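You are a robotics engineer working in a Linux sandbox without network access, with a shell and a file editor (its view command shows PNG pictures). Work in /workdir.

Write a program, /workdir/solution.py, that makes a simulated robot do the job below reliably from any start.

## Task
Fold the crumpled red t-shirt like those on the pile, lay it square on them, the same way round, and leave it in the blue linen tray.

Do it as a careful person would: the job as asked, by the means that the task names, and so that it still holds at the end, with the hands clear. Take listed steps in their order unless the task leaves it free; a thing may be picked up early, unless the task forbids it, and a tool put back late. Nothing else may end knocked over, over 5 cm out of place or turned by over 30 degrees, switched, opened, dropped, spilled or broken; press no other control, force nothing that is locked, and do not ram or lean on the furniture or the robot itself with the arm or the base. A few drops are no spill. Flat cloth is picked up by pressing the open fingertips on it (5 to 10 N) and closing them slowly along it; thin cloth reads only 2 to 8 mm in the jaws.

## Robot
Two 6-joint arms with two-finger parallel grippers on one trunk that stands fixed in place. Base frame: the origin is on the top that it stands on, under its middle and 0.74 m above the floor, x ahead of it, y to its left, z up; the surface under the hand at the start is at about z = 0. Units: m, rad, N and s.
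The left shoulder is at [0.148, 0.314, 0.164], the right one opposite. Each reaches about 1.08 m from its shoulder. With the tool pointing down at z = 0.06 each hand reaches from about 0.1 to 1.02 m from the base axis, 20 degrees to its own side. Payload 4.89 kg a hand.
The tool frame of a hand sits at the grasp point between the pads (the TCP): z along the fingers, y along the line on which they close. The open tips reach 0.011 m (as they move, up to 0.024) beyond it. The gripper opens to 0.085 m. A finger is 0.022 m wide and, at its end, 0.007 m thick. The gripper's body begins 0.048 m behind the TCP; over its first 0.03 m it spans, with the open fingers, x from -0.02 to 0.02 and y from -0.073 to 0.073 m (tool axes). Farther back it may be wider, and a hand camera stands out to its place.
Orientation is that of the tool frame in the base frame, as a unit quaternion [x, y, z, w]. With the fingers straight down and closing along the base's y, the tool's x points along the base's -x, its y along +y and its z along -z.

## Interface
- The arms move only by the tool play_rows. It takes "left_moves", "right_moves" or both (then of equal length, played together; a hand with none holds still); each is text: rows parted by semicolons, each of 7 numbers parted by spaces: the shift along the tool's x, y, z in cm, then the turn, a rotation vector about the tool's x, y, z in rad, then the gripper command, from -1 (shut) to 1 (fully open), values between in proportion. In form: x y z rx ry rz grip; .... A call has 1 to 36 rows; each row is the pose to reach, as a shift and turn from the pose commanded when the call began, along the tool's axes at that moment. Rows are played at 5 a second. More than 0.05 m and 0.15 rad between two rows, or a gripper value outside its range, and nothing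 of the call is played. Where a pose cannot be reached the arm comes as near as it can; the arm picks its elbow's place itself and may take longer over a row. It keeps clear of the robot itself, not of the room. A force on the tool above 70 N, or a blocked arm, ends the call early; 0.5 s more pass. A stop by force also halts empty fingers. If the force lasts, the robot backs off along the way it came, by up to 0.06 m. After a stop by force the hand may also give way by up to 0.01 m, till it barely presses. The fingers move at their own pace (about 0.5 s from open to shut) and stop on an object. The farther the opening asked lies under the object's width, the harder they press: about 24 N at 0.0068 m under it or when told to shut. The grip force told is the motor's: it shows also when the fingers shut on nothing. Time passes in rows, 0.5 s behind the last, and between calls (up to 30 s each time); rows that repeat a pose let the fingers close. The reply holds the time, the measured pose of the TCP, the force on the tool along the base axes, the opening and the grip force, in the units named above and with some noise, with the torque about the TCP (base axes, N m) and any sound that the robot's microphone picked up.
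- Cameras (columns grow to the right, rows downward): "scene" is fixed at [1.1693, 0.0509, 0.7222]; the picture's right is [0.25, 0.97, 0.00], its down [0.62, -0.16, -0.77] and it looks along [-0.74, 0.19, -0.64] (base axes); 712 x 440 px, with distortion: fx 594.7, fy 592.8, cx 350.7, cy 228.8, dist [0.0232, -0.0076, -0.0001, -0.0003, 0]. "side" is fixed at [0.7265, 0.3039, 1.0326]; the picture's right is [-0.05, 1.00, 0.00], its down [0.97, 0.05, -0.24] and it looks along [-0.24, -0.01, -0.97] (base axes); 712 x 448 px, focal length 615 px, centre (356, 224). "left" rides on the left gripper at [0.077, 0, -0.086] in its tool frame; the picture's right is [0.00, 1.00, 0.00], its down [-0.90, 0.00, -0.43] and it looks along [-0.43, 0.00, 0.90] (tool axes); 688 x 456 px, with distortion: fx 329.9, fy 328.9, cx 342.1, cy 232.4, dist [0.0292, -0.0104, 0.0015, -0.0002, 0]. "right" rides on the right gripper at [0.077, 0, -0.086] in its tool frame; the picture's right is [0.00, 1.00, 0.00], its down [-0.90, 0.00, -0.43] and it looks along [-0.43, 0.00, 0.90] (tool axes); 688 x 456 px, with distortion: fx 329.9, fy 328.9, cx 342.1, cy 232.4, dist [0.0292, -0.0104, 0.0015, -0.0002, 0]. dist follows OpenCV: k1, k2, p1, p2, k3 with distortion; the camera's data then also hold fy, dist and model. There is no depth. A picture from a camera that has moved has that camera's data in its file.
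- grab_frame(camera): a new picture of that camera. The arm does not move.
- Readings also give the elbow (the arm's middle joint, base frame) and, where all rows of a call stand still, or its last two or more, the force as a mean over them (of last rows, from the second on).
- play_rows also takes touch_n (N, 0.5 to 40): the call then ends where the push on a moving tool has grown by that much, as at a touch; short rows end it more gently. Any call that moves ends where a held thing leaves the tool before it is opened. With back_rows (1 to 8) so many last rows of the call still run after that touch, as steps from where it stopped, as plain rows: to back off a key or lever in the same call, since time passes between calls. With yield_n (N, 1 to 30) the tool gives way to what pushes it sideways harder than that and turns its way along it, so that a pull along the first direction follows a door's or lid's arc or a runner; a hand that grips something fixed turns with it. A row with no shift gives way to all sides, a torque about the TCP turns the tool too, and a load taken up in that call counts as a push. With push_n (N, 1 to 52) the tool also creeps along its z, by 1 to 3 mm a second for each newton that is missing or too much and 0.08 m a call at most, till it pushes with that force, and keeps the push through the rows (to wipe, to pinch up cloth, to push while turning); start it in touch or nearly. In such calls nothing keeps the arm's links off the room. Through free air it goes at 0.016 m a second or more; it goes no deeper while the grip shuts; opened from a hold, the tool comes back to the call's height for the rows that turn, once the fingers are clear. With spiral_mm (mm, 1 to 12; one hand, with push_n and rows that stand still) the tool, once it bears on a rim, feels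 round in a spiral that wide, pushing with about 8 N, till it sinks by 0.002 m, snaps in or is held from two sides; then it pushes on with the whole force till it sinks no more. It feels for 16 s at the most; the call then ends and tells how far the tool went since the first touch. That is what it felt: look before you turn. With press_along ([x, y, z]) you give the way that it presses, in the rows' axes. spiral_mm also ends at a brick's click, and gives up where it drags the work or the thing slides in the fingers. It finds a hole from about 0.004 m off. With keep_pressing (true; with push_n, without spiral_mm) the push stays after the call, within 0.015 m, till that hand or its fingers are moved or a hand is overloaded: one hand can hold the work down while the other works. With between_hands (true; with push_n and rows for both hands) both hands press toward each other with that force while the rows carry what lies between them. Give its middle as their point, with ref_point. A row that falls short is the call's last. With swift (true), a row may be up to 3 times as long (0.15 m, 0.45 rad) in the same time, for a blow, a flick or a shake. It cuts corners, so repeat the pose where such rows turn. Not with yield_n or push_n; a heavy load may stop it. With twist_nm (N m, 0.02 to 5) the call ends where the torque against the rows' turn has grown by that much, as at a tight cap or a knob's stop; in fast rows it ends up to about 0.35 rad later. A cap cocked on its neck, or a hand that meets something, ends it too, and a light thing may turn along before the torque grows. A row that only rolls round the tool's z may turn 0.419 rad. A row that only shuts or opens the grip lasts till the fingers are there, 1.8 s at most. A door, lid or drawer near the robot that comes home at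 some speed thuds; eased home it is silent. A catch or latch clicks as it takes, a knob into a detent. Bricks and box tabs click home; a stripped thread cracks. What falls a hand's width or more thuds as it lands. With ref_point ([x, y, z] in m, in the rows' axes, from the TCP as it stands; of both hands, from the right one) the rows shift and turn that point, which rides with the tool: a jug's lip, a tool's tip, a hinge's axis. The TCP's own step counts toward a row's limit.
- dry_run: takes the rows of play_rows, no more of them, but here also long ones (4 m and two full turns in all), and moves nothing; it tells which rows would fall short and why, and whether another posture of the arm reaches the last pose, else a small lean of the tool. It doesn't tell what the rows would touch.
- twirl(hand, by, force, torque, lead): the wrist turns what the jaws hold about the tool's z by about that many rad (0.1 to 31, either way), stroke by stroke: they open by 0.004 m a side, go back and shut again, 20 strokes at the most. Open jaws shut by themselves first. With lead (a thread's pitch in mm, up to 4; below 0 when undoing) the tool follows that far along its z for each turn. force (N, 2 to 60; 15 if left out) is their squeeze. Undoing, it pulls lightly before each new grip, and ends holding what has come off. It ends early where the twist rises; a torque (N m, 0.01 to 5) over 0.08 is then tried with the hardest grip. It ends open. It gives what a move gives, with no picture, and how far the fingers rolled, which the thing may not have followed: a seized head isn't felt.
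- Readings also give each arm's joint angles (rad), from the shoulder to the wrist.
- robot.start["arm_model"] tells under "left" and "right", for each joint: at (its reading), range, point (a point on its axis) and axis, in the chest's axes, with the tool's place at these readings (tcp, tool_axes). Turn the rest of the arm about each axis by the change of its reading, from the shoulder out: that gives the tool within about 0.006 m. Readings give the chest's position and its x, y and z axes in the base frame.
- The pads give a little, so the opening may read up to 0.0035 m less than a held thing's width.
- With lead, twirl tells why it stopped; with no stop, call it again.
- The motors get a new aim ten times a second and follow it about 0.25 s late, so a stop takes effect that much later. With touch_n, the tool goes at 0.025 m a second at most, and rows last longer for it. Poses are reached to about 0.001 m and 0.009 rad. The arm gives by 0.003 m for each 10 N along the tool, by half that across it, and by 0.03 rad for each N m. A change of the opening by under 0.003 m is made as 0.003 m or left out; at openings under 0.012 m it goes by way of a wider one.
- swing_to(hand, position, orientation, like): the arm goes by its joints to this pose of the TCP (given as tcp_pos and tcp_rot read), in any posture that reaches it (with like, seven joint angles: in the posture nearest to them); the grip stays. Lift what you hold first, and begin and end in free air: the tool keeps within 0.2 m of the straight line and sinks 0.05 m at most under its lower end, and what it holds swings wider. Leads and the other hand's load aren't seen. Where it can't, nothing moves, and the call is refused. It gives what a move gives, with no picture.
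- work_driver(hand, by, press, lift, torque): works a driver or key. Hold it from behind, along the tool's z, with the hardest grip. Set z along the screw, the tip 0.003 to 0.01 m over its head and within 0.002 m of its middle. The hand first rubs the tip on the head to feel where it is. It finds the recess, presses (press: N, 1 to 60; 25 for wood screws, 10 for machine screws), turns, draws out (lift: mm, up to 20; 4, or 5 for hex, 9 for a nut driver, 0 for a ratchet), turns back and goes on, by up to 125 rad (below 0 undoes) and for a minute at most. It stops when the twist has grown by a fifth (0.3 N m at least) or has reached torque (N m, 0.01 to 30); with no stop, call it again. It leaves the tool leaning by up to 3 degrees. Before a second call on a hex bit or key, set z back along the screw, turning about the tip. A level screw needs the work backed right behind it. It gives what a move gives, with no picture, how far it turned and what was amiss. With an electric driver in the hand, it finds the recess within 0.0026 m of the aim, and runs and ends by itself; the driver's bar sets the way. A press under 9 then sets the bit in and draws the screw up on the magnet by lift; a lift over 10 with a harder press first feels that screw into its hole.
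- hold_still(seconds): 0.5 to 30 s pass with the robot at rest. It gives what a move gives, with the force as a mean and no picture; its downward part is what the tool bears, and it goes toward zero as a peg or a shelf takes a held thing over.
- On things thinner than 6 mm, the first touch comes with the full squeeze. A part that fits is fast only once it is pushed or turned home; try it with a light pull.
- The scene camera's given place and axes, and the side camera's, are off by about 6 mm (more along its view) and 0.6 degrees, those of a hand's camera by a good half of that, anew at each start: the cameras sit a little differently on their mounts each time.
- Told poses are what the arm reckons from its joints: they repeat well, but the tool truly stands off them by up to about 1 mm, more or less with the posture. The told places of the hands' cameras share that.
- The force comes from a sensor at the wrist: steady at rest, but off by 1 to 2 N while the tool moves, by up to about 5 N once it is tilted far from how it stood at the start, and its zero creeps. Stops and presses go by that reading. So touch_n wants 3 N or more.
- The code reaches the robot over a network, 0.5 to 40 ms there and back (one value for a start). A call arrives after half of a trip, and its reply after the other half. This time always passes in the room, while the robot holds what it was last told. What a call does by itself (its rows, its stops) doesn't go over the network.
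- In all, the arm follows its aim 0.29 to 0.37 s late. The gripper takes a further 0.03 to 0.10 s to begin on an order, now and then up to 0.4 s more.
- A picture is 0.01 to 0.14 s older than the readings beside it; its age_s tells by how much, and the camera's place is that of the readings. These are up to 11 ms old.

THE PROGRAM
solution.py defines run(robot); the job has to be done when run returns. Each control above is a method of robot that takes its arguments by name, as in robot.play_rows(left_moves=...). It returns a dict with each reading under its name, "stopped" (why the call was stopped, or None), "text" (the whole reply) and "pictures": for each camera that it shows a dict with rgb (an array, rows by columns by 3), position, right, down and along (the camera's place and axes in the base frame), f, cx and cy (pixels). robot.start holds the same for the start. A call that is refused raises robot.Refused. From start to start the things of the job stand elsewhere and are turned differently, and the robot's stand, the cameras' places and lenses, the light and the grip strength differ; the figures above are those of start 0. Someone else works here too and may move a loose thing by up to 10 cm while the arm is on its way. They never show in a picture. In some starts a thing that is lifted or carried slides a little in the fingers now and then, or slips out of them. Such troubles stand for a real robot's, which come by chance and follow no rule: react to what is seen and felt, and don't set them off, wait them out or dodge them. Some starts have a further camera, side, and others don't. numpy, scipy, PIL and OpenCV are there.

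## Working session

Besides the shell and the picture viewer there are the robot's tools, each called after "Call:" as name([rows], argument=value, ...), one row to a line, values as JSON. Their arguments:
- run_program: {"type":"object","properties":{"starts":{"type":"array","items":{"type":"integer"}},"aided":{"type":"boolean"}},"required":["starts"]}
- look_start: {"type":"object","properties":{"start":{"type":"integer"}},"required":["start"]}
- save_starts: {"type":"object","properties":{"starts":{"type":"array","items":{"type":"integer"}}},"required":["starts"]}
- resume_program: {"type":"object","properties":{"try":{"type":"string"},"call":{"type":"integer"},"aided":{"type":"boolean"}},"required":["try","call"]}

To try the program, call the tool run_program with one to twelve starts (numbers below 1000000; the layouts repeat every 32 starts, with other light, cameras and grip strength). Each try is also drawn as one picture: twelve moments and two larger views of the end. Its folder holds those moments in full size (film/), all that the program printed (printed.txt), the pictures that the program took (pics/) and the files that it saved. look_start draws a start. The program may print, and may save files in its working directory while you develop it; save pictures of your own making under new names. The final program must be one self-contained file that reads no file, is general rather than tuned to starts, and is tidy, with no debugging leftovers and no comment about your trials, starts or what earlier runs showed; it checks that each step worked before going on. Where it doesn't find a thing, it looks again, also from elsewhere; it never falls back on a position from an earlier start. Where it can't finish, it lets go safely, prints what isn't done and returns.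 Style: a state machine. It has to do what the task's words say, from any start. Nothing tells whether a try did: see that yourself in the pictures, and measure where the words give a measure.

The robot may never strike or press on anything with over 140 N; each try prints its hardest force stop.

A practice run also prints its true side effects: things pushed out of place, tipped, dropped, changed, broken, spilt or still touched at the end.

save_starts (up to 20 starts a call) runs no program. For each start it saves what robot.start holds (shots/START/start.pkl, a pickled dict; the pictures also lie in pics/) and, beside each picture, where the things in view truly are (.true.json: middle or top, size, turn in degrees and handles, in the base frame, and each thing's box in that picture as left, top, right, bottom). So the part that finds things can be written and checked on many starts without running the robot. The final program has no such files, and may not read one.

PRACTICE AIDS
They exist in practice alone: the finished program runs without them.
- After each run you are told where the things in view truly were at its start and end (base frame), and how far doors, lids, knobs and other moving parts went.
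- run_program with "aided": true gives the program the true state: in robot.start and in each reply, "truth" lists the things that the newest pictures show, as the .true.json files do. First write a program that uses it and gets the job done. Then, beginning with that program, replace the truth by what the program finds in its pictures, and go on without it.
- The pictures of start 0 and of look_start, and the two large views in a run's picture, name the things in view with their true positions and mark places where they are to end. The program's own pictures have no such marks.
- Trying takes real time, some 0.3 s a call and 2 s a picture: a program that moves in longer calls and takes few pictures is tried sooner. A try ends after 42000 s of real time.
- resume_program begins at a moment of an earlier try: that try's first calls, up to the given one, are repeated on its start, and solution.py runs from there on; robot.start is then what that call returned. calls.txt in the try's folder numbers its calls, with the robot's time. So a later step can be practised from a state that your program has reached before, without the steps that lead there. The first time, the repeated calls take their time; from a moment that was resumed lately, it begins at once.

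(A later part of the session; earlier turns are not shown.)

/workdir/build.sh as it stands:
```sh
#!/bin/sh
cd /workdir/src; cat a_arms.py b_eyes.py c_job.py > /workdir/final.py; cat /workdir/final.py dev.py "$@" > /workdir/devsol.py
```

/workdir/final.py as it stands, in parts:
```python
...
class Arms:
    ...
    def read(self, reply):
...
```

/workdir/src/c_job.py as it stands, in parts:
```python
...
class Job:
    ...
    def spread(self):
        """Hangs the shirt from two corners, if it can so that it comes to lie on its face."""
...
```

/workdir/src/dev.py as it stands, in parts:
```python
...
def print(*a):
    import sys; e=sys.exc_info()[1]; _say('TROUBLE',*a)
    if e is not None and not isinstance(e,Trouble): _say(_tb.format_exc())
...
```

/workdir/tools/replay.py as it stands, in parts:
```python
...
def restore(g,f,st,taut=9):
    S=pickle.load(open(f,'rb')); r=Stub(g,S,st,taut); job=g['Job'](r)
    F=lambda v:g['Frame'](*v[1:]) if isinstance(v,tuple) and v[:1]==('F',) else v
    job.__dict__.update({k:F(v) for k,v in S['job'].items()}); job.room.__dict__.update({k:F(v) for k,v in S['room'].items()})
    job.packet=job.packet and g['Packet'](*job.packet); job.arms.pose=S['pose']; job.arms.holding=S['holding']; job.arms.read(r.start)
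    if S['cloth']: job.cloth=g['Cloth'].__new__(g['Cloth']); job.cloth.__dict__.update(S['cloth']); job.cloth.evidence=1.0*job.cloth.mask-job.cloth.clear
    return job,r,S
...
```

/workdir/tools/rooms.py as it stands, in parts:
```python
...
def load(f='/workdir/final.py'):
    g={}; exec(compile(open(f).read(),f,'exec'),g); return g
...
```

```bash
cd /workdir; for r in runs/012_start0 runs/012_start21 runs/012_start3 runs/013_start11 runs/013_start13 runs/013_start7 runs/013_start8; do echo == $r; sed -n '/STATE fold_hem/,$p' $r/log.txt | grep "way (-1, 0)\|play.*g0.00" | cut -c8-170; done; python3 tools/ms.py runs/012_start0 runs/012_start21 runs/012_start3 runs/013_start11 runs/013_start13 runs/013_start7 runs/013_start8
```

```text
== runs/012_start0
t=166.2 #84   edge from [0.12, -0.123] way (-1, 0): 0.141
t=166.2 #84   edge from [0.12, 0.2] way (-1, 0): 0.110
t=178.1 #86   play  | [0.635, 0.211, 0.028] F[-0.3, -0.9, 5.4] g0.0038 | [0.765, -0.086, 0.027] F[0.1, -0.4, 2.9] g0.0059
t=181.9 #88   play  | [0.148, -0.072, 0.042] F[0.3, 0.3, 1.3] g0.0035 | [0.336, -0.333, 0.04] F[0.5, 0.2, 0.9] g0.0056
t=186.3 #93   edge from [0.45, -0.1] way (-1, 0): 0.168
t=186.3 #93   edge from [0.45, 0.1] way (-1, 0): 0.182
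t=208.9 #102   play  | [0.364, 0.046, 0.03] F[0.1, -1.6, 8.4] g0.0084 | [0.147, -0.066, 0.028] F[-0.4, -1.2, 8.7] g0.0046
t=210.9 #104   play  | [0.405, -0.045, 0.185] F[-1.2, -1.3, -0.6] g0.0073 | [0.187, -0.163, 0.186] F[-0.2, -0.1, -1.7] g0.0046
t=215.9 #107   play  | [0.673, 0.227, 0.575] F[-3.2, -1.6, 0.7] g0.0066 | [0.416, 0.223, 0.571] F[0.9, 1.3, 1.1] g0.0038
t=220.9 #109   play  | [0.682, 0.176, 0.081] F[-2.1, 1.7, 1.5] g0.0066 | [0.423, 0.192, 0.081] F[2.5, 1.3, 1.9] g0.0038
== runs/012_start21
t=137.6 #72   edge from [0.12, -0.123] way (-1, 0): 0.155
t=137.6 #72   edge from [0.12, 0.2] way (-1, 0): 0.129
t=145.8 #74   play  | [0.681, 0.138, 0.027] F[-0.4, 0.8, 5.1] g0.0044 | [0.815, -0.159, 0.027] F[1.0, -0.1, 3.0] g0.0036
t=149.5 #76   play  | [0.174, -0.146, 0.038] F[1.1, 0.8, 2.8] g0.0044 | [0.352, -0.416, 0.039] F[1.3, 0.3, 1.6] g0.0036
t=153.6 #81   edge from [0.45, -0.1] way (-1, 0): 0.138
t=153.6 #81   edge from [0.45, 0.1] way (-1, 0): 0.152
t=176.2 #90   play  | [0.379, -0.024, 0.028] F[-0.3, -0.3, 12.0] g0.0084 | [0.163, -0.136, 0.028] F[-1.7, 3.0, 12.3] g0.0072
t=177.9 #92   play  | [0.427, -0.116, 0.185] F[-2.0, -0.4, 0.5] g0.0072 | [0.205, -0.232, 0.186] F[1.7, 1.2, 0.5] g0.0068
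t=182.5 #95   play  | [0.765, 0.08, 0.567] F[-4.4, -1.8, 1.5] g0.0068 | [0.51, 0.049, 0.57] F[2.8, 0.4, -1.0] g0.006
t=187.3 #97   play  | [0.778, 0.026, 0.081] F[-1.3, 1.3, 1.9] g0.0064 | [0.513, 0.01, 0.081] F[0.9, 1.3, 1.0] g0.006
== runs/012_start3
t=111.5 #59   edge from [0.12, 0.123] way (-1, 0): 0.150
t=111.5 #59   edge from [0.12, -0.2] way (-1, 0): 0.110
t=122.7 #61   play  | [0.39, 0.302, 0.026] F[0.2, -0.6, 4.8] g0.0067 | [0.688, 0.165, 0.029] F[0.1, 0.1, 6.3] g0.0027
t=127.5 #63   play  | [0.125, -0.12, 0.038] F[-0.3, 0.5, 1.1] g0.0036 | [0.382, -0.318, 0.039] F[-0.7, 0.6, 3.3] g0.0023
t=131.8 #68   edge from [0.45, 0.1] way (-1, 0): 0.141
t=131.8 #68   edge from [0.45, -0.1] way (-1, 0): 0.147
t=161.9 #82   play  | [0.502, -0.127, 0.03] F[-1.5, 1.0, 8.4] g0.0088 | [0.388, -0.328, 0.029] F[-0.5, 0.7, 13.3] g0.0076
t=163.6 #84   play  | [0.416, -0.072, 0.185] F[-0.9, -0.6, -1.7] g0.0071 | [0.296, -0.28, 0.184] F[0.8, 0.6, 0.8] g0.0061
t=168.7 #87   play  | [0.764, 0.289, 0.57] F[-3.7, -1.1, -0.9] g0.0063 | [0.514, 0.253, 0.567] F[3.5, -2.4, -2.5] g0.0061
t=173.8 #89   play  | [0.769, 0.323, 0.081] F[-2.7, -2.4, 4.9] g0.0067 | [0.511, 0.307, 0.077] F[1.5, -1.8, 2.7] g0.0053
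== runs/013_start11
t=156.5 #82   edge from [0.12, -0.123] way (-1, 0): 0.106
t=156.5 #82   edge from [0.12, 0.2] way (-1, 0): 0.113
t=164.2 #84   play  | [0.788, -0.172, 0.031] F[-0.8, -0.5, 6.6] g0.0032 | [0.814, -0.501, 0.026] F[-0.6, 1.8, 4.6] g0.0032
t=167.6 #86   play  | [0.316, -0.216, 0.036] F[1.4, -0.3, 2.6] g0.0028 | [0.335, -0.53, 0.038] F[1.2, 1.2, 2.1] g0.0032
t=170.9 #91   edge from [0.45, -0.1] way (-1, 0): 0.169
t=170.9 #91   edge from [0.45, 0.1] way (-1, 0): 0.170
t=202.7 #102   play  | [0.506, -0.202, 0.028] F[-0.5, 0.1, 10.3] g0.0084 | [0.307, -0.208, 0.026] F[-0.3, 2.5, 8.3] g0.0072
t=204.4 #104   play  | [0.518, -0.304, 0.184] F[0.7, 0.7, -0.7] g0.0072 | [0.313, -0.312, 0.187] F[1.5, 0.6, -1.5] g0.0036
t=209.2 #107   play  | [0.799, 0.081, 0.569] F[-3.6, -0.3, 1.7] g0.0072 | [0.588, 0.038, 0.571] F[3.8, 1.7, 0.4] g0.0036
t=214.2 #109   play  | [0.808, 0.002, 0.08] F[-2.8, 0.8, 3.5] g0.0068 | [0.594, -0.022, 0.08] F[2.0, 3.9, 4.3] g0.0036
t=234.4 #116   play  | [0.557, 0.04, 0.071] F[1.1, -1.3, 5.5] g0.0068 | [0.4, -0.427, 0.445] F[-0.1, 1.9, 0.2] g0.0852
t=236.0 #118   play  | [0.556, 0.041, 0.32] F[1.4, -0.3, -0.8] g0.0032 | [0.4, -0.426, 0.445] F[-0.3, 1.6, 0.2] g0.0852
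t=241.1 #120   play  | [0.36, -0.264, 0.162] F[1.4, 0.2, 0.7] g0.0032 | [0.399, -0.426, 0.445] F[0.0, 1.9, 1.0] g0.0852
== runs/013_start13
t=200.4 #101   edge from [0.12, 0.123] way (-1, 0): 0.139
t=200.4 #101   edge from [0.12, -0.194] way (-1, 0): 0.130
t=211.6 #103   play  | [0.376, 0.31, 0.028] F[1.3, -0.6, 3.4] g0.0083 | [0.637, 0.139, 0.029] F[0.0, -1.1, 5.5] g0.0083
t=215.1 #105   play  | [0.079, -0.112, 0.039] F[2.7, 0.5, 4.1] g0.0043 | [0.316, -0.29, 0.037] F[1.5, 1.8, 4.8] g0.0036
t=221.3 #113   edge from [0.45, 0.1] way (-1, 0): 0.140
t=221.3 #113   edge from [0.45, -0.1] way (-1, 0): 0.144
t=263.5 #124   play  | [0.445, -0.129, 0.029] F[0.2, -1.1, 10.5] g0.0079 | [0.319, -0.314, 0.026] F[3.5, -1.1, 8.6] g0.0076
t=265.1 #126   play  | [0.364, -0.062, 0.186] F[1.9, -0.6, 1.2] g0.0073 | [0.235, -0.248, 0.187] F[1.4, 0.2, -0.2] g0.005
t=270.2 #129   play  | [0.691, 0.312, 0.572] F[-2.1, -1.3, -2.1] g0.0069 | [0.456, 0.305, 0.566] F[3.6, -0.7, -0.4] g0.0043
t=275.1 #131   play  | [0.695, 0.364, 0.084] F[-2.3, -3.7, 3.4] g0.0076 | [0.453, 0.377, 0.081] F[2.9, -0.9, -1.6] g0.0043
t=292.3 #138   play  | [0.46, 0.158, 0.071] F[1.2, -0.8, 5.8] g0.0076 | [0.4, -0.42, 0.446] F[0.8, 0.2, 0.1] g0.0851
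t=293.8 #140   play  | [0.46, 0.158, 0.32] F[1.0, -0.4, -0.8] g0.0036 | [0.4, -0.42, 0.447] F[0.4, -0.1, 0.1] g0.0851
t=298.9 #142   play  | [0.474, -0.164, 0.16] F[0.9, -1.6, -0.8] g0.0033 | [0.4, -0.42, 0.446] F[0.8, -0.1, -0.2] g0.0851
== runs/013_start7
t=114.1 #62   edge from [0.12, 0.123] way (-1, 0): 0.136
t=114.1 #62   edge from [0.12, -0.196] way (-1, 0): 0.130
t=125.4 #64   play  | [0.362, 0.286, 0.029] F[-0.4, -1.7, 5.0] g0.0065 | [0.632, 0.126, 0.029] F[-1.0, -0.8, 2.8] g0.006
t=128.9 #66   play  | [0.086, -0.145, 0.036] F[1.5, -0.7, 3.5] g0.0027 | [0.34, -0.32, 0.038] F[-0.8, 1.3, 6.7] g0.0041
t=135.0 #74   edge from [0.45, 0.1] way (-1, 0): 0.147
t=135.0 #74   edge from [0.45, -0.1] way (-1, 0): 0.154
t=171.2 #85   play  | [0.46, -0.164, 0.029] F[0.3, -1.4, 8.1] g0.0065 | [0.341, -0.344, 0.027] F[-1.6, 0.8, 13.0] g0.0071
t=172.9 #87   play  | [0.379, -0.094, 0.186] F[0.4, -2.0, -0.4] g0.0032 | [0.256, -0.278, 0.184] F[0.2, 0.5, -0.4] g0.006
t=177.9 #90   play  | [0.671, 0.257, 0.574] F[-2.9, 0.7, -0.1] g0.0027 | [0.442, 0.258, 0.569] F[2.8, 0.6, -2.5] g0.0056
t=182.8 #92   play  | [0.68, 0.318, 0.081] F[-1.5, 0.2, 1.8] g0.0027 | [0.443, 0.337, 0.081] F[1.4, -3.0, 0.4] g0.0044
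t=200.9 #99   play  | [0.434, 0.114, 0.073] F[-0.6, 1.2, 4.6] g0.006 | [0.4, -0.42, 0.447] F[-0.6, -0.2, -0.1] g0.0852
t=202.4 #101   play  | [0.434, 0.112, 0.32] F[0.0, 0.3, -1.1] g0.0024 | [0.4, -0.42, 0.446] F[-0.4, -0.6, -0.3] g0.0852
t=207.6 #103   play  | [0.414, -0.224, 0.16] F[-0.4, 0.3, 1.0] g0.0024 | [0.4, -0.42, 0.446] F[-0.1, -0.4, 0.2] g0.0852
== runs/013_start8
t=135.6 #72   edge from [0.12, 0.123] way (-1, 0): 0.135
t=135.6 #72   edge from [0.12, -0.189] way (-1, 0): 0.141
t=147.1 #74   play  | [0.356, 0.324, 0.028] F[0.8, -0.9, 3.4] g0.0052 | [0.642, 0.21, 0.03] F[0.5, 0.0, 1.2] g0.0068
t=150.7 #76   play  | [0.159, -0.18, 0.038] F[-0.7, 0.2, 2.7] g0.0052 | [0.44, -0.28, 0.041] F[1.3, 1.1, 1.6] g0.0064
t=154.6 #81   edge from [0.45, 0.1] way (-1, 0): 0.161
t=154.6 #81   edge from [0.45, -0.1] way (-1, 0): 0.163
t=191.0 #92   play  | [0.54, -0.09, 0.026] F[0.1, -0.1, 6.0] g0.0016 | [0.448, -0.304, 0.025] F[0.0, 0.9, 5.2] g0.0036
t=192.8 #94   play  | [0.446, -0.038, 0.187] F[0.1, -0.2, -0.3] g0.0016 | [0.354, -0.258, 0.188] F[0.1, 0.6, -0.7] g0.0036
t=197.9 #97   play  | [0.676, 0.328, 0.573] F[-1.5, 0.7, 0.3] g0.0016 | [0.429, 0.32, 0.566] F[1.0, -0.2, -0.1] g0.0036
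t=202.9 #99   play  | [0.68, 0.385, 0.083] F[-1.1, 0.1, 0.7] g0.0016 | [0.427, 0.393, 0.083] F[1.4, -1.2, 1.0] g0.0032
t=216.6 #106   play  | [0.437, 0.172, 0.078] F[-0.2, -0.3, 6.2] g0.0064 | [0.4, -0.42, 0.446] F[0.5, 0.2, 0.2] g0.0852
t=218.2 #108   play  | [0.436, 0.174, 0.32] F[0.0, 0.1, -0.6] g0.0056 | [0.4, -0.42, 0.446] F[0.4, 0.0, 0.2] g0.0852
t=223.5 #110   play  | [0.473, -0.164, 0.161] F[-1.0, 0.5, 0.8] g0.0052 | [0.4, -0.42, 0.446] F[0.2, 0.0, 0.1] g0.0852
runs/012_start0 -1 grasps [[0.566, -0.102], [0.318, -0.112]] truth [[0.635, 0.014], [0.588, -0.08], [0.505, 0.216], [0.513, 0.163], [0.448, 0.017]]
runs/012_start21 -1 grasps [[0.601, -0.108], [0.348, -0.111]] truth [[0.631, -0.002], [0.635, -0.129], [0.487, 0.244], [0.506, 0.113], [0.492, 0.036]]
runs/012_start3 1 grasps [[0.588, 0.107], [0.344, 0.107]] truth [[0.632, 0.009], [0.472, -0.215], [0.571, 0.124], [0.468, -0.039], [0.522, -0.077]]
runs/013_start11 -1 grasps [[0.519, -0.111], [0.316, -0.108]] truth [[0.639, -0.002], [0.492, -0.139], [0.494, 0.242], [0.527, 0.117], [0.521, 0.052]]
runs/013_start13 1 grasps [[0.573, 0.11], [0.345, 0.111]] truth [[0.633, 0.016], [0.526, -0.204], [0.568, 0.082], [0.474, -0.04], [0.529, -0.043]]
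runs/013_start7 1 grasps [[0.559, 0.111], [0.338, 0.112]] truth [[0.637, 0.014], [0.542, -0.211], [0.585, 0.079], [0.484, -0.032], [0.535, -0.082]]
runs/013_start8 1 grasps [[0.56, 0.112], [0.324, 0.116]] truth [[0.644, -0.011], [0.554, -0.2], [0.57, 0.07], [0.505, -0.032], [0.536, -0.111]]
```

View /workdir/view/o.jpg

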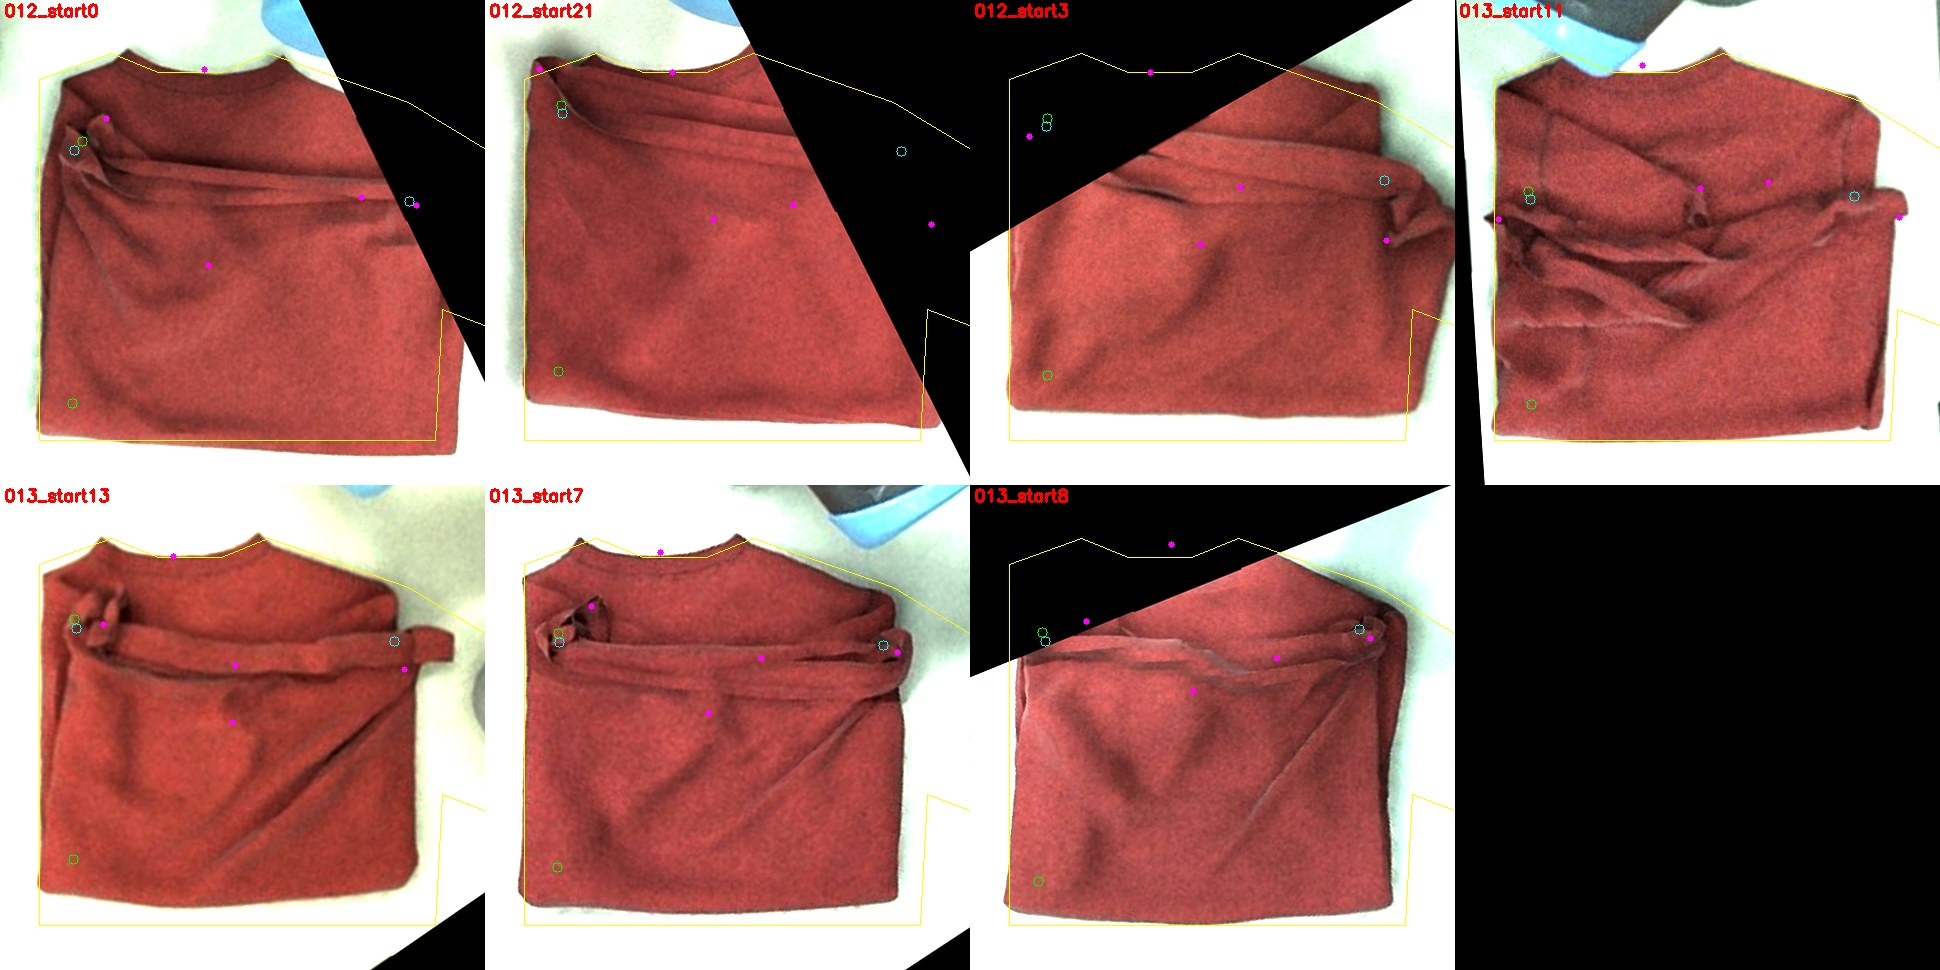

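```bash
cd /workdir; cat tools/replay.py tools/rooms.py tools/pl.py; cat sim/go.py; cat sim/many.sh sim/reg.sh; sed -n 1,400p runs/014_start33/calls.txt | sed -n '38,38p' | cut -c1-600
```

```text
import sys,pickle,numpy as np,math
from scipy.spatial.transform import Rotation as R
sys.path.insert(0,'/workdir/tools'); from rooms import load
np.set_printoptions(precision=3,suppress=True,linewidth=200)
H=('left','right')
class Stub:
    class Refused(Exception): pass
    def __init__(s,g,S,st,taut):
        s.g=g; s.taut=taut; s.start=pickle.load(open(f'/workdir/shots/{st%32}/start.pkl','rb')); s.calls=[]
        s.R={h:g['attitude'](S['pose'][h][None])[0] for h in H}; s.p={h:S['at'][3*k:3*k+3] for k,h in enumerate(H)}; s.gr={h:S['pose'][h][6] for h in H}; s.start.update(s.reply())
    def reply(s,stop=None):
        o=dict(stopped=stop,text='')
        for h in H: o[h+'_tcp_pos']=s.p[h].tolist(); o[h+'_tcp_rot']=s.R[h].as_quat().tolist(); o[h+'_finger_gap']=max(0.003,(s.gr[h]+1)*0.0425); o[h+'_force']=[0,0,0]
        return o
    def play_rows(s,**k):
        P={};Q={}
        for h in H:
            if h+'_moves' in k:
                r=np.array([[float(x) for x in l.split()] for l in k[h+'_moves'].split(';')]); P[h]=s.p[h]+s.R[h].apply(r[:,:3]/100); Q[h]=s.R[h]*R.from_rotvec(r[:,3:6]); s.gr[h]=r[-1,6]
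        n=-1; stop=None
        if 'touch_n' in k and len(P)==2:
            d=np.linalg.norm(P['left']-P['right'],axis=1)
            if d.max()>s.taut: n=int(np.argmax(d>s.taut)); stop='touch'
        s.calls.append((P,Q,k))
        for h in P: s.p[h]=P[h][n]; s.R[h]=Q[h][n]
        return s.reply(stop)
def restore(g,f,st,taut=9):
    S=pickle.load(open(f,'rb')); r=Stub(g,S,st,taut); job=g['Job'](r)
    F=lambda v:g['Frame'](*v[1:]) if isinstance(v,tuple) and v[:1]==('F',) else v
    job.__dict__.update({k:F(v) for k,v in S['job'].items()}); job.room.__dict__.update({k:F(v) for k,v in S['room'].items()})
    job.packet=job.packet and g['Packet'](*job.packet); job.arms.pose=S['pose']; job.arms.holding=S['holding']; job.arms.read(r.start)
    if S['cloth']: job.cloth=g['Cloth'].__new__(g['Cloth']); job.cloth.__dict__.update(S['cloth']); job.cloth.evidence=1.0*job.cloth.mask-job.cloth.clear
    return job,r,S
if __name__=='__main__':
    g=load(); ns={}; exec(open('/workdir/exp/base.py').read(),ns)
    job,r,S=restore(g,sys.argv[1],int(sys.argv[2]),float(sys.argv[3])); getattr(job,S['state'])()
    P,Q,k=r.calls[int(sys.argv[4])]; print([a for a in k if 'moves' not in a])
    for i in range(len(P['left'])):
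        t={h:P[h][i]+Q[h][i].apply([0,0,0.022]) for h in H}; q={h:ns['arm'](h,P[h][i],Q[h][i])[2] for h in H}
        print(i+1,P['left'][i],P['right'][i],f"{np.linalg.norm(t['left']-t['right']):.3f}",' | '.join(' '.join(f'{v:5.2f}' for v in q[h].values()) for h in H))
    print(list(q['left']))
import pickle,json,glob,math,numpy as np,cv2,sys
def load(f='/workdir/final.py'):
    g={}; exec(compile(open(f).read(),f,'exec'),g); return g
class Rb:
    class Refused(Exception): pass
def job_for(g,st):
    rg=np.random.default_rng(st); base=pickle.load(open(f'/workdir/shots/{st%32}/start.pkl','rb'))
    th=sum([json.load(open(x))['things'] for x in glob.glob(f'/workdir/shots/{st%32}/pics/*.true.json')],[])
    p=max([x for x in th if x['name']=='folded staff t-shirt'],key=lambda x:x['centre'][2]); F=g['Frame']
    r=Rb(); r.start=base; j=g['Job'](r); T=F([0,0],-math.pi/4 if p['yaw']<70 else 0.); u,w=T.local(p['centre'][:2])
    far=u+(rg.uniform(0.215,0.27) if p["yaw"]>70 else rg.uniform(0.255,0.295)); far=max(far,0.77) if p['yaw']>70 else far; left=w+rg.uniform(0.175,0.19)
    j.room.table=T.moved([far-0.465,left-0.59]); j.room.table_half=np.array([0.465,0.59]); j.room.tray=j.home=j.pile=F(p['centre'][:2],math.radians(p['yaw']-90)); return j
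def px(p): p=np.asarray(p); return np.stack([(0.85-p[...,1])*220,(0.95-p[...,0])*220],-1).round().astype(np.int32)
def draw(g,j,tag=''):
    im=np.full((270,350,3),90,np.uint8); r=j.room
    cv2.fillPoly(im,[px(r.table.world(g['box'](r.table_half)))],(230,230,230)); cv2.fillPoly(im,[px(r.tray.world(g['box'](g['TRAY_HALF'])))],(200,120,60))
    for c,rad in(((0,0),.05),((.06,.42),.075),((.06,-.42),.075)): cv2.circle(im,tuple(map(int,px(c))),int(rad*220),(0,0,0),-1)
    cv2.putText(im,tag,(3,14),0,0.45,(0,255,255),1); return im
def show(ims,cols=4):
    ims=ims+[ims[0]*0]*(-len(ims)%cols); cv2.imwrite('/workdir/view/o.jpg',np.vstack([np.hstack(ims[i:i+cols]) for i in range(0,len(ims),cols)]))
import sys,time,itertools; sys.path.insert(0,'/workdir/tools'); from rooms import *
g=load(); ims=[]
def put(j,tag,opts,outline,dock=False):
    im=draw(g,j,tag+(f' {opts[0].cost:.1f}' if opts else ' -'))
    if opts:
        o=opts[0]; F=o.frame; cv2.polylines(im,[px(F.world(outline))],True,(0,0,200),2)
        for h,cc in(('left',(0,200,0)),('right',(0,140,255))):
            P=px([F.world(p[h]) for _,p in o.layout.stages]); cv2.polylines(im,[P],False,cc,1); cv2.circle(im,tuple(map(int,P[-1])),3,cc,-1)
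        if dock:
            F1=g['Frame']([F.origin],np.array([F.angle])); t=''
            for side in(1,-1): t+=f' {side}:{j.fold_goal(F1,side)[0]:.1f}'
            side=-dock[0][1]; d,c=j.docks(F,side); D,hs=d[c.argmin()]; cv2.polylines(im,[px(D.world(g['box'](g['TRAY_HALF'])))],True,(200,60,0),1); cv2.putText(im,f'{hs[0]} {c.min():.1f} {t} flat {j.flat_goal(F1,dock)[0]:.1f}',(3,262),0,0.42,(0,255,255),1)
            cv2.polylines(im,[px(F.world(g['folded_outline'](side,g['WAIST'])))],True,(200,0,200),1)
    ims.append(im)
for a in sys.argv[1:]:
    st,*b=a.split(':'); st=int(st); j=job_for(g,st); j.room.tray=j.home.moved([-float(b[0]),-float(b[1]) if len(b)>1 else 0]) if b else j.home; j.span=0.76; t=time.time()
    put(j,f'{st} diag',sorted([o for L in g['rough_layouts'](0.76) for o in g['placements'](L,j.room,j.diagonal_goal)],key=lambda o:o.cost),np.array([[0,.38],[0,-.38],[-.42,-.12],[-.42,.12]]))
    j.finals={c:g['placements'](g['flat_layout'](c),j.room,lambda f:j.flat_goal(f,c)) for c in itertools.permutations(g['CORNERS'],2) if g['hold_of'](c)}
    for c,o in j.finals.items():
        if g['hold_of'](c)==('hem','shoulder'): put(j,f'L={c[0][0]} {c[0][1]}',o,g['OUTLINE'],c)
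    print(st,round(time.time()-t,1),end='; ')
show(ims,5)
import sys,shutil,os,time; from world import *
st=int(sys.argv[1]); opt=eval('dict('+','.join(sys.argv[2:])+')'); d=f'/workdir/sim/out/{st}'; shutil.rmtree(d,ignore_errors=True); os.makedirs(d)
g={}; src=os.environ.get('SRC','/workdir/devsol.py'); exec(compile(open(src).read(),src,'exec'),g); g['LAST_INSETS']=(0.024,0.024); g['ZIGZAG'][:3]=[(0.33,0.035,0.51,1),(0.2,0.293,0.278,1),(0.2,0.138,0.172,.4)]; g['FOUR_LAYERS']=0; g['_Log'].dir=d; g['DEV'].update(opt)
w=World(st,out=1,slip=opt.get('slip',0))
if opt.get('flat'):
    x,y,a,f=opt['flat']; q=np.c_[UV[:,1]-0.34,UV[:,0]*f]@axes(math.radians(a))[:2,:2]; X[:,:2]=q+[x,y]; X[:,2]=0.003; V[:]=0
w.every=opt.get('every',5); t=time.time(); g['run'](w)
w.frames.append(w.top(w.pile,800)); w.save(d+'/film.jpg',6)
print(st,f'{time.time()-t:.0f}s t={w.t:.0f}',w.verdict(),w.notes[:5]); print('  ',' '.join(l.split('STATE')[1].strip() if 'STATE' in l else '['+l.split('TROUBLE')[1].strip()+']' for l in open(d+'/log.txt') if 'STATE' in l or 'TROUBLE' in l))
#!/bin/sh
# many.sh "opts" starts...
cd /workdir/sim; o=$1; shift; export OMP_NUM_THREADS=1 OPENBLAS_NUM_THREADS=1
printf '%s\n' "$@" | xargs -P2 -I{} sh -c "python3 go.py {} $o > /tmp/o{} 2>&1"; for s in "$@"; do cut -c1-700 /tmp/o$s; done
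#!/bin/sh
# reg.sh tag "opts" starts... : local regression on a frozen copy of the program
cd /workdir/sim; t=$1; o=$2; shift; shift; export OMP_NUM_THREADS=1 OPENBLAS_NUM_THREADS=1; cp ../devsol.py /tmp/dev_$t.py; rm -f /tmp/reg_$t.txt
for s in "$@"; do a=$(( (s*37)%60 - 120 )); SRC=/tmp/dev_$t.py nice -n 15 python3 go.py $s $(echo "$o" | sed "s/ANG/$a/") 2>&1 | cut -c1-800 >> /tmp/reg_$t.txt; done
38 71.2 s play_rows
```

```bash
cd /workdir; ./build.sh; cat > /tmp/t.py <<'E'
import sys; sys.path.insert(0,'/workdir/tools'); from replay import *
g=load(); job,r,S=restore(g,'/workdir/runs/014_start33/s034_spread.pkl',33)
ns={}; exec(open('/workdir/exp/base.py').read(),ns)
job.spread()
P,Q,k=r.calls[-1]; print([a for a in k if 'moves' not in a])
for i in range(len(P['left'])):
    q={h:ns['arm'](h,P[h][i],Q[h][i])[2] for h in H}
    print(i+1,P['left'][i],P['right'][i],Q['right'][i].apply([0,0,1]),' '.join(f'{v:5.2f}' for v in q['right'].values()))
print(list(q['left']))
E
python3 /tmp/t.py; grep -h "out of reach\|! " runs/01[234]*/log.txt | cut -c1-220; cat sim/world.py | head -150
```

```text
['swift']
1 [0.366 0.312 0.09 ] [ 0.756 -0.059  0.089] [ 0. -0. -1.]  0.31  0.79  1.12  1.00  1.77  0.78
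2 [0.362 0.287 0.142] [ 0.751 -0.084  0.142] [ 0. -0. -1.]  0.28  0.71  1.12  1.00  1.74  0.77
3 [0.359 0.26  0.201] [ 0.746 -0.109  0.201] [ 0. -0. -1.]  0.25  0.64  1.09  1.00  1.71  0.75
4 [0.357 0.239 0.261] [ 0.742 -0.128  0.261] [ 0. -0. -1.]  0.22  0.60  1.01  1.00  1.69  0.74
5 [0.356 0.221 0.322] [ 0.739 -0.144  0.322] [ 0. -0. -1.]  0.20  0.57  0.89  1.00  1.66  0.73
6 [0.354 0.203 0.384] [ 0.732 -0.158  0.383] [ 0.139 -0.111 -0.984]  0.23  0.50  0.88  0.99  1.69  0.70
7 [0.352 0.184 0.445] [ 0.725 -0.172  0.443] [ 0.309 -0.248 -0.918]  0.28  0.42  0.92  0.95  1.70  0.67
8 [0.351 0.166 0.506] [ 0.718 -0.185  0.502] [ 0.462 -0.371 -0.805]  0.32  0.36  0.96  0.87  1.68  0.63
9 [0.349 0.148 0.568] [ 0.711 -0.2    0.56 ] [ 0.592 -0.475 -0.651]  0.36  0.31  1.01  0.76  1.62  0.61
10 [0.345 0.132 0.629] [ 0.706 -0.214  0.617] [ 0.691 -0.555 -0.463]  0.39  0.28  1.07  0.63  1.48  0.59
11 [0.354 0.122 0.678] [ 0.704 -0.23   0.663] [ 0.731 -0.616 -0.294]  0.39  0.29  1.07  0.53  1.30  0.58
12 [0.417 0.138 0.678] [ 0.717 -0.25   0.663] [ 0.65  -0.701 -0.294]  0.37  0.35  0.98  0.46  1.43  0.60
13 [0.477 0.152 0.677] [ 0.731 -0.27   0.663] [ 0.559 -0.776 -0.294]  0.35  0.41  0.87  0.39  1.59  0.63
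14 [0.524 0.163 0.677] [ 0.741 -0.286  0.664] [ 0.487 -0.799 -0.353]  0.32  0.47  0.70  0.41  1.80  0.65
15 [0.535 0.164 0.676] [ 0.742 -0.291  0.669] [ 0.489 -0.662 -0.568]  0.26  0.52  0.43  0.64  1.88  0.63
16 [0.546 0.165 0.676] [ 0.743 -0.298  0.673] [ 0.482 -0.474 -0.737]  0.18  0.65  0.04  0.83  1.90  0.61
17 [0.557 0.165 0.676] [ 0.745 -0.305  0.675] [ 0.47  -0.248 -0.847]  0.07  0.61  0.04  0.96  1.90  0.60
18 [0.568 0.166 0.675] [ 0.746 -0.312  0.676] [ 0.456 -0.002 -0.89 ] -0.04  0.59  0.04  1.00  1.88  0.59
19 [0.579 0.167 0.675] [ 0.748 -0.319  0.676] [ 0.442  0.247 -0.863] -0.16  0.59  0.04  0.95  1.85  0.58
20 [0.591 0.168 0.675] [ 0.749 -0.326  0.673] [ 0.427  0.479 -0.767] -0.27  0.55  0.15  0.82  1.80  0.59
21 [0.602 0.169 0.674] [ 0.751 -0.333  0.67 ] [ 0.412  0.676 -0.61 ] -0.35  0.43  0.48  0.63  1.74  0.60
22 [0.613 0.17  0.674] [ 0.752 -0.338  0.665] [ 0.396  0.825 -0.404] -0.42  0.37  0.68  0.41  1.63  0.61
23 [0.665 0.175 0.672] [ 0.756 -0.346  0.668] [ 0.436  0.745 -0.505] -0.40  0.38  0.63  0.52  1.82  0.60
24 [0.727 0.178 0.669] [ 0.762 -0.351  0.67 ] [ 0.472  0.625 -0.622] -0.37  0.41  0.52  0.66  2.01  0.59
25 [0.792 0.174 0.669] [ 0.765 -0.35   0.67 ] [ 0.541  0.567 -0.622] -0.35  0.34  0.66  0.70  2.18  0.58
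26 [0.851 0.168 0.668] [ 0.769 -0.349  0.67 ] [ 0.599  0.504 -0.622] -0.33  0.30  0.74  0.74  2.34  0.57
27 [0.908 0.162 0.665] [ 0.773 -0.347  0.67 ] [ 0.65   0.438 -0.622] -0.30  0.28  0.80  0.79  2.48  0.56
['q1', 'q2', 'q3', 's5', 'q6', 'r']
      ! right hand out of reach, approached as far as the arm can: row 4 (row 4: joint 3 at its end (1 is at the shoulder); short by 0.03 m and 0.0 rad)
      ! right hand out of reach, approached as far as the arm can: row 17 (row 17: joint 3 at its end (1 is at the shoulder); short by 0.008 m and 0.244 rad)
"""Stand-in for the robot and the room, on the quick cloth model."""
import sys, os, json, pickle, math, glob, time, numpy as np, cv2
from scipy.spatial.transform import Rotation as Rot, Slerp
import cloth as C
from cloth import X,V,W,PIN,PT,NOC,UV,tri,K,BOX,CNT,CYL,FH
ns={}; exec(open('/workdir/exp/base.py').read(),ns); arm,apart,tipf=ns['arm'],ns['apart'],ns['tip']
H=('left','right'); CAM=np.array([[0,1,0],[-0.9027,0,-0.4303],[-0.4303,0,0.9027]]).T
RED=(150,72,74)
def texture(front):
    t=np.zeros((700,760,3),np.uint8); t[:]=RED; P=lambda x,y:(int(380+x*1000),int(y*1000))
    if front:
        cv2.rectangle(t,P(-.055,.455),P(.055,.475),(215,220,205),-1); cv2.circle(t,P(0,.465),38,(215,220,205),-1); cv2.circle(t,P(0,.465),32,(215,190,75),-1)
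        for x in np.arange(-.092,.09,.0125): cv2.rectangle(t,P(x,.394),P(x+.007,.41),(200,190,180),-1)
        cv2.ellipse(t,P(0,.65),(73,90),0,180,360,(125,60,62),3)
    for s in(-1,1): cv2.line(t,P(s*.242,.412),P(s*.2,.618),(115,62,64),2)
    return t
TEX=[texture(0),texture(1)]
def boxtris(c,ax,h,n=1):
    out=[]; g=np.linspace(-1,1,n+1)
    for a in range(3):
        b,d=(a+1)%3,(a+2)%3
        for s in(-1,1):
            p=lambda i,j:c+ax[a]*h[a]*s+ax[b]*h[b]*g[i]+ax[d]*h[d]*g[j]
            for i in range(n):
                for j in range(n): out+=[[p(i,j),p(i+1,j),p(i+1,j+1)],[p(i,j),p(i+1,j+1),p(i,j+1)]]
    return np.array(out)
def axes(a): return np.array([[math.cos(a),math.sin(a),0],[-math.sin(a),math.cos(a),0],[0,0,1]])
class World:
    class Refused(Exception): pass
    def __init__(s,st,out=None,slip=0.0):
        s.rg=rg=np.random.default_rng(st); s.st=st; s.out=out; s.slip=slip; s.notes=[]; s.frames=[]; s.t=0.0; s.npic=0; s.asleep=0
        base=pickle.load(open(f'/workdir/shots/{st%32}/start.pkl','rb'))
        th=sum([json.load(open(g))['things'] for g in glob.glob(f'/workdir/shots/{st%32}/pics/*.true.json')],[])
        p=max([x for x in th if x['name']=='folded staff t-shirt'],key=lambda x:x['centre'][2]); heap=[x for x in th if x['name']=='red staff t-shirt'][0]['centre']
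        s.pile=np.array(p['centre'][:2]+[0.]); s.pa=axes(math.radians(p['yaw']-90)); A=s.ta=axes(-math.pi/4 if p['yaw']<70 else 0.)
        u,w,_=A@s.pile; far=u+rg.uniform(0.215,0.27); far=max(far,0.79) if p['yaw']>70 else far; left=w+rg.uniform(0.175,0.19)
        s.boxes=[(A[0]*(far-0.465)+A[1]*(left-0.59)+[0,0,-0.02],A,np.array([0.465,0.59,0.02]),(222,230,220),14),(s.pile+[0,0,0.0045],s.pa,np.array([0.195,0.16,0.0045]),(85,120,170),3),
                 (s.pile+s.pa[0]*0.015+[0,0,0.025],s.pa,np.array([0.171,0.143,0.018]),RED,3),(np.array([0,0,-0.84]),np.eye(3),np.array([3,3,0.1]),(130,135,128),16),
                 (A[0]*(far-0.275-0.6)+A[1]*(left+0.35)+[0,0,0.1],A,np.array([0.6,0.35,0.02]),(100,140,130),8)]
        for k,(c,ax,h,_,_) in enumerate(s.boxes): BOX[k,0,:3]=c; BOX[k,1:3,:3]=ax[:2]; BOX[k,3,:3]=h
        CNT[3]=len(s.boxes); CYL[:3]=[[0.06,0.42,0.24,0.075],[0.06,-0.42,0.24,0.075],[0,0,0.3,0.035]]
        T=[boxtris(c,ax,h,n) for c,ax,h,_,n in s.boxes]; s.col=np.vstack([np.tile(b[3],(len(t),1)) for b,t in zip(s.boxes,T)]); s.static=np.vstack(T)
        o=np.array([[-.143,.303],[.143,.303],[.143,.64],[.073,.675],[0,.66],[-.073,.675],[-.143,.64]]); s.puv=np.array([[[0,.45],o[k],o[(k+1)%7]] for k in range(7)])
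        s.ptri=s.pile+(0.489-s.puv[...,1:])*s.pa[0]+s.puv[...,:1]*s.pa[1]+[0,0,0.0435]
        s.cams={k:{a:b for a,b in v.items() if a!='rgb'}|{'shape':v['rgb'].shape[:2]} for k,v in base['pictures'].items()}
        s.err={k:(rg.normal(0,0.002 if k in H else 0.0035,3),Rot.from_rotvec(rg.normal(0,0.0035 if k in H else 0.006,3))) for k in s.cams}
        s.gain=rg.uniform(0.7,1.1)*rg.uniform(0.94,1.06,3)
        s.p={h:np.array(base[h+'_tcp_pos'],float) for h in H}; s.R={h:Rot.from_quat(base[h+'_tcp_rot']) for h in H}
        s.gap={h:0.085 for h in H}; s.g={h:1.0 for h in H}; s.hold={h:None for h in H}; s.F={h:np.zeros(3) for h in H}; s.base=base; s.home=s.pile.copy()
        s.crumple(heap); s.start=dict(base,**s.reply(None)); s.start['pictures']={c:s.picture(c) for c in s.cams}
    def crumple(s,at):
        f=f'/workdir/sim/heaps/{s.st}.npy'; rg=s.rg; PIN[:]=-1; W[:]=1; NOC[:]=0; V[:]=0; C.XR[:]=9
        if os.path.exists(f): X[:]=np.load(f); return
        rg=np.random.default_rng(s.st+999); a=rg.uniform(0,6.28); q=(UV-[0,0.34])@axes(a)[:2,:2]; n=CNT[3]; keep=BOX[0].copy(); BOX[0,3,:2]=5; CNT[3]=1; cy=CYL.copy(); CYL[:]=9
        X[:,0]=0.5+0.03*np.sin(q[:,0]*14+a); X[:,1]=q[:,0]*0.95; X[:,2]=q[:,1]+0.5; i=np.argmin(np.linalg.norm(q-[rg.uniform(-.15,.15),rg.uniform(.1,.3)],axis=1)); PIN[i]=2; W[i]=0; PT[i]=X[i]
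        d=C.PAR[2]; C.PAR[2]=5
        for k in range(120): K['step'](10)
        for k in range(400):
            PT[i,2]-=0.004; PT[i,:2]+=0.002*np.array([math.cos(k*0.06+a),math.sin(k*0.05)]); K['step'](10)
            if PT[i,2]<0.13: break
        PIN[:]=-1; W[:]=1
        for k in range(100): K['step'](10)
        X[:,:2]+=np.array(at[:2])-(X[:,:2].min(0)+X[:,:2].max(0))/2; C.PAR[2]=d; CNT[3]=n; BOX[0]=keep; CYL[:]=cy; V[:]=0
        for k in range(60): K['step'](10)
        os.makedirs('/workdir/sim/heaps',exist_ok=True); np.save(f,X)
    def note(s,m):
        if not s.notes or s.notes[-1][1][:14]!=m[:14]: s.notes.append((round(s.t,1),m))
    def render(s,pos,M,f,cx,cy,shape,own=None):
        if getattr(s,'dirty',0): s.static=np.vstack([boxtris(c,ax,h,n) for c,ax,h,_,n in s.boxes]); s.dirty=False
        h,w=shape; parts=[X[tri,:3],s.ptri,s.static]; col=[np.tile(RED,(len(tri)+7,1)),s.col]
        ang=np.linspace(0,2*math.pi,9); ring=np.cos(ang)[:,None]*M[:,0]+np.sin(ang)[:,None]*M[:,1]
        for k in (H if own!='none' else ()):
            S=arm(k,s.p[k],s.R[k])[0][:-3]; S=S[:-9] if own==k else S
            T=np.array([[[q[:3],q[:3]+ring[j]*q[3],q[:3]+ring[j+1]*q[3]] for j in range(8)] for q in S]).reshape(-1,3,3); parts.append(T); col.append(np.tile((150,155,155),(len(T),1)))
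            A=s.R[k].as_matrix().T; tp=tipf(s.gap[k]/0.0425-1)
            for sg in(-1,1):
                for c,hh in(([0,sg*(s.gap[k]/2+0.0035),tp-0.019],[0.011,0.0035,0.019]),([0,sg*(s.gap[k]/2+0.012),tp-0.045],[0.012,0.009,0.02])):
                    parts.append(boxtris(s.p[k]+np.array(c)@A,A,hh)); col.append(np.tile((35,36,36),(12,1)))
        parts.append(boxtris(np.array([-0.03,0,0.4]),np.eye(3),[0.015,0.015,0.4],3)); col.append(np.tile((60,65,80),(108,1)))
        T=np.vstack(parts); col=np.vstack(col).astype('f4'); q=(T-pos)@M; z=np.where(q[...,2]>0.012,1/np.maximum(q[...,2],1e-6),-1); n=len(T)
        C.RT[:n,:,0]=np.clip(q[...,0]*z*f+cx,-1e5,1e5); C.RT[:n,:,1]=np.clip(q[...,1]*z*f+cy,-1e5,1e5); C.RT[:n,:,2]=z; C.ZB[:]=0; C.ID[:]=n-1; K['raster'](n,w,h)
        I=C.ID[:h,:w]; B=C.BA[:h,:w,:3]; N=np.cross(T[:,1]-T[:,0],T[:,2]-T[:,0]); N/=np.linalg.norm(N,axis=1)[:,None]+1e-12; face=(N*(pos-T[:,0])).sum(1)>0; N[~face]*=-1
        im=col[I]; m=I<len(tri)+7; uv=(np.vstack([UV[tri],s.puv])[I[m]]*B[m][...,None]).sum(1); face[len(tri):]=True
        r,c=np.clip((uv[:,1]*1000).astype(int),0,699),np.clip((uv[:,0]*1000+380).astype(int),0,759)
        im[m]=np.where(face[I[m]][:,None],TEX[1][r,c],TEX[0][r,c]); im*=(0.68+0.32*N@[0.2,0.15,0.97])[I][...,None]
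        d=1/np.maximum(C.ZB[:h,:w],0.2); im*=(1-np.clip((d-cv2.GaussianBlur(d,(0,0),3))*40,0,0.3))[...,None]
        return im
    def picture(s,c):
        k=dict(s.cams[c]); shape=k.pop('shape')
        if c in H: M=s.R[c].as_matrix()@CAM; pos=s.p[c]+s.R[c].apply([0.077,0,-0.086])
        else: M=np.array([k['right'],k['down'],k['along']]).T; pos=np.array(k['position'])
        k.update(position=pos.tolist(),right=M[:,0].tolist(),down=M[:,1].tolist(),along=M[:,2].tolist(),fy=k['f'],dist=np.zeros(5))
        e,r=s.err[c]; im=s.render(pos+M@e,M@r.as_matrix(),k['f'],k['cx'],k['cy'],shape,c)
        k['rgb']=np.clip(cv2.GaussianBlur(im*s.gain,(0,0),0.7)+s.rg.normal(0,2,im.shape),0,255).astype(np.uint8); return k
    def film(s,tag=''):
        if s.out is None: return
        t=np.array([0.45,0.08,0.15]); pos=t+s.ta[0]*1.1+s.ta[1]*-0.55+[0,0,1.0]; al=(t-pos)/np.linalg.norm(t-pos); rt=np.cross(al,[0,0,1]); rt/=np.linalg.norm(rt)
        im=s.render(pos,np.stack([rt,np.cross(al,rt),al],1),400,175,135,(250,350)).clip(0,255).astype(np.uint8)
        cv2.putText(im,f'{s.t:.1f} {tag}',(3,12),0,0.42,(255,255,0),1); s.frames.append(im)
    def top(s,c=None,f=560):
        c=np.array([0.45,0.08,0]) if c is None else c
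        im=s.render(c+[0,0,1.6],np.array([[0,-1,0],[-1,0,0],[0,0,-1.]]).T,f,175,125,(250,350),'none').clip(0,255).astype(np.uint8)
        return im
    def grab_frame(s,camera):
        if camera not in s.cams: raise s.Refused('no such camera')
        s.npic+=1; return {'pictures':{camera:s.picture(camera)},'stopped':None}
    def reply(s,stop,text=''):
        o={'stopped':stop,'text':text,'clock':round(s.t,1),'pictures':{}}
        for h in H:
            o[h+'_tcp_pos']=s.p[h].round(4).tolist(); o[h+'_tcp_rot']=s.R[h].as_quat().round(4).tolist(); o[h+'_force']=(s.F[h]+s.rg.normal(0,0.4,3)).round(1).tolist(); o[h+'_finger_gap']=round(s.gap[h],4)
        return o
    def ground(s,p):
        for c,ax,h,_,_ in s.boxes[2::-1]:
            if (np.abs(ax[:2]@(p-c))<h[:2]).all(): return c[2]+h[2]
        return -0.74
    def drop(s,h):
        m=PIN==H.index(h); PIN[m]=-1; W[m]=1; s.hold[h]=None; s.free=s.t
    def shove(s):
        for h in H:
            tp=tipf(s.gap[h]/0.0425-1); t=s.p[h]+s.R[h].apply([0,0,tp])
            if t[2]<0.012 and s.gap[h]>0.05 and s.hold[h] is None:
                q=s.pa[:2]@(t-s.pile); e=np.array([0.206,0.171])-np.abs(q)
                if (e>0).all():
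                    a=e.argmin(); d=-np.sign(q[a])*e[a]*s.pa[a]
                    if e[a]>0.012: s.note('HIT tray from above'); continue
                    on=(np.abs((X[:,:3]-s.pile)@s.pa[:2].T)<[0.2,0.165]).all(1)&(X[:,2]>0.008)
                    if on.mean()>0.7: on[:]=True
                    X[on,:3]+=d; s.pile=s.pile+d; s.ptri=s.ptri+d; s.dirty=True
                    for k in(1,2): s.boxes[k]=(s.boxes[k][0]+d,*s.boxes[k][1:]); BOX[k,0,:3]+=d
    def tick(s,ms=20):
        s.t+=ms/1000; lost=False; s.shove()
        for k,h in enumerate(H):
            want=(s.g[h]+1)*0.0425; old=s.gap[h]; s.gap[h]=float(np.clip(want,old-0.17*ms/1000,old+0.17*ms/1000)); tp=tipf(s.gap[h]/0.0425-1); M=s.R[h].as_matrix()
            if s.hold[h] is None and s.gap[h]<old-1e-5 and want<0.056 and old>0.012 and s.p[h][2]-s.ground(s.p[h])<0.055:
                q=(X[:,:3]-s.p[h])@M; m=np.flatnonzero((np.abs(q[:,0])<0.017)&(np.abs(q[:,1])<old/2+0.006)&(q[:,2]>-0.03)&(q[:,2]<tp+0.009)&(PIN<0))
                if len(m):
                    a=q[m].copy(); b=a.copy(); b[:,1]*=0.08; b[:,2]=np.minimum(a[:,2]+0.024-tp,0.024)-np.clip(old/2-np.abs(a[:,1]),0,1)*0.9-0.002
                    s.hold[h]=(m,a,b,old); PIN[m]=k; W[m]=0
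            if s.hold[h] is not None:
                m,a,b,g0=s.hold[h]; s.gap[h]=max(s.gap[h],0.003)
                if s.gap[h]>old+1e-5 and s.gap[h]>0.012: s.drop(h)
                elif np.linalg.norm(s.F[h])>25 and s.p[h][2]>0.1 or (s.p[h][2]>0.15 and s.rg.random()<s.slip*ms/1000): s.drop(h); lost=True; s.note(f'slip {h} {np.linalg.norm(s.F[h]):.0f} N')
                else:
                    f=min(1,(g0-s.gap[h])/(g0-0.003)); PT[m,:3]=(a+(b-a)*f)@M.T+s.p[h]; PT[m,2]=np.maximum(PT[m,2],s.ground(s.p[h])+0.002)
        P=X[PIN>=0,:3]; NOC[:]=0
        if len(P): NOC[:]=np.linalg.norm(X[:,None,:3]-P[None],axis=2).min(1)<0.012
        moving=len(P) and np.abs(PT[PIN>=0]-X[PIN>=0]).max()>2e-5
        s.asleep=0 if moving or np.sort(np.abs(V).max(1))[-8]>0.012 or getattr(s,'free',0)>s.t-0.3 else s.asleep+1
        if s.asleep<10:
            FH[:]=0; K['step'](ms); s.busy=getattr(s,'busy',0)+ms/1000
```

```bash
cd /workdir; python3 tools/pl.py 4 4:0.38 9:0.38 23:0.38 28:0.38 29:0.38; cp view/o.jpg view/a.jpg; python3 - <<'E'
import cv2,numpy as np
ims=[cv2.imread(f'/workdir/shots/{s}/pics/000_scene.png') for s in (4,9,23,28,29)]
ims=[cv2.resize((255*(i/255.)**0.8).astype('u1'),(640,396)) for i in ims]; ims.append(ims[0]*0)
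cv2.imwrite('/workdir/view/p.jpg',np.vstack([np.hstack(ims[:3]),np.hstack(ims[3:])]))
E
```

```text
4 1.2; 4 1.3; 9 1.6; 23 1.6; 28 1.3; 29 1.2; 
```

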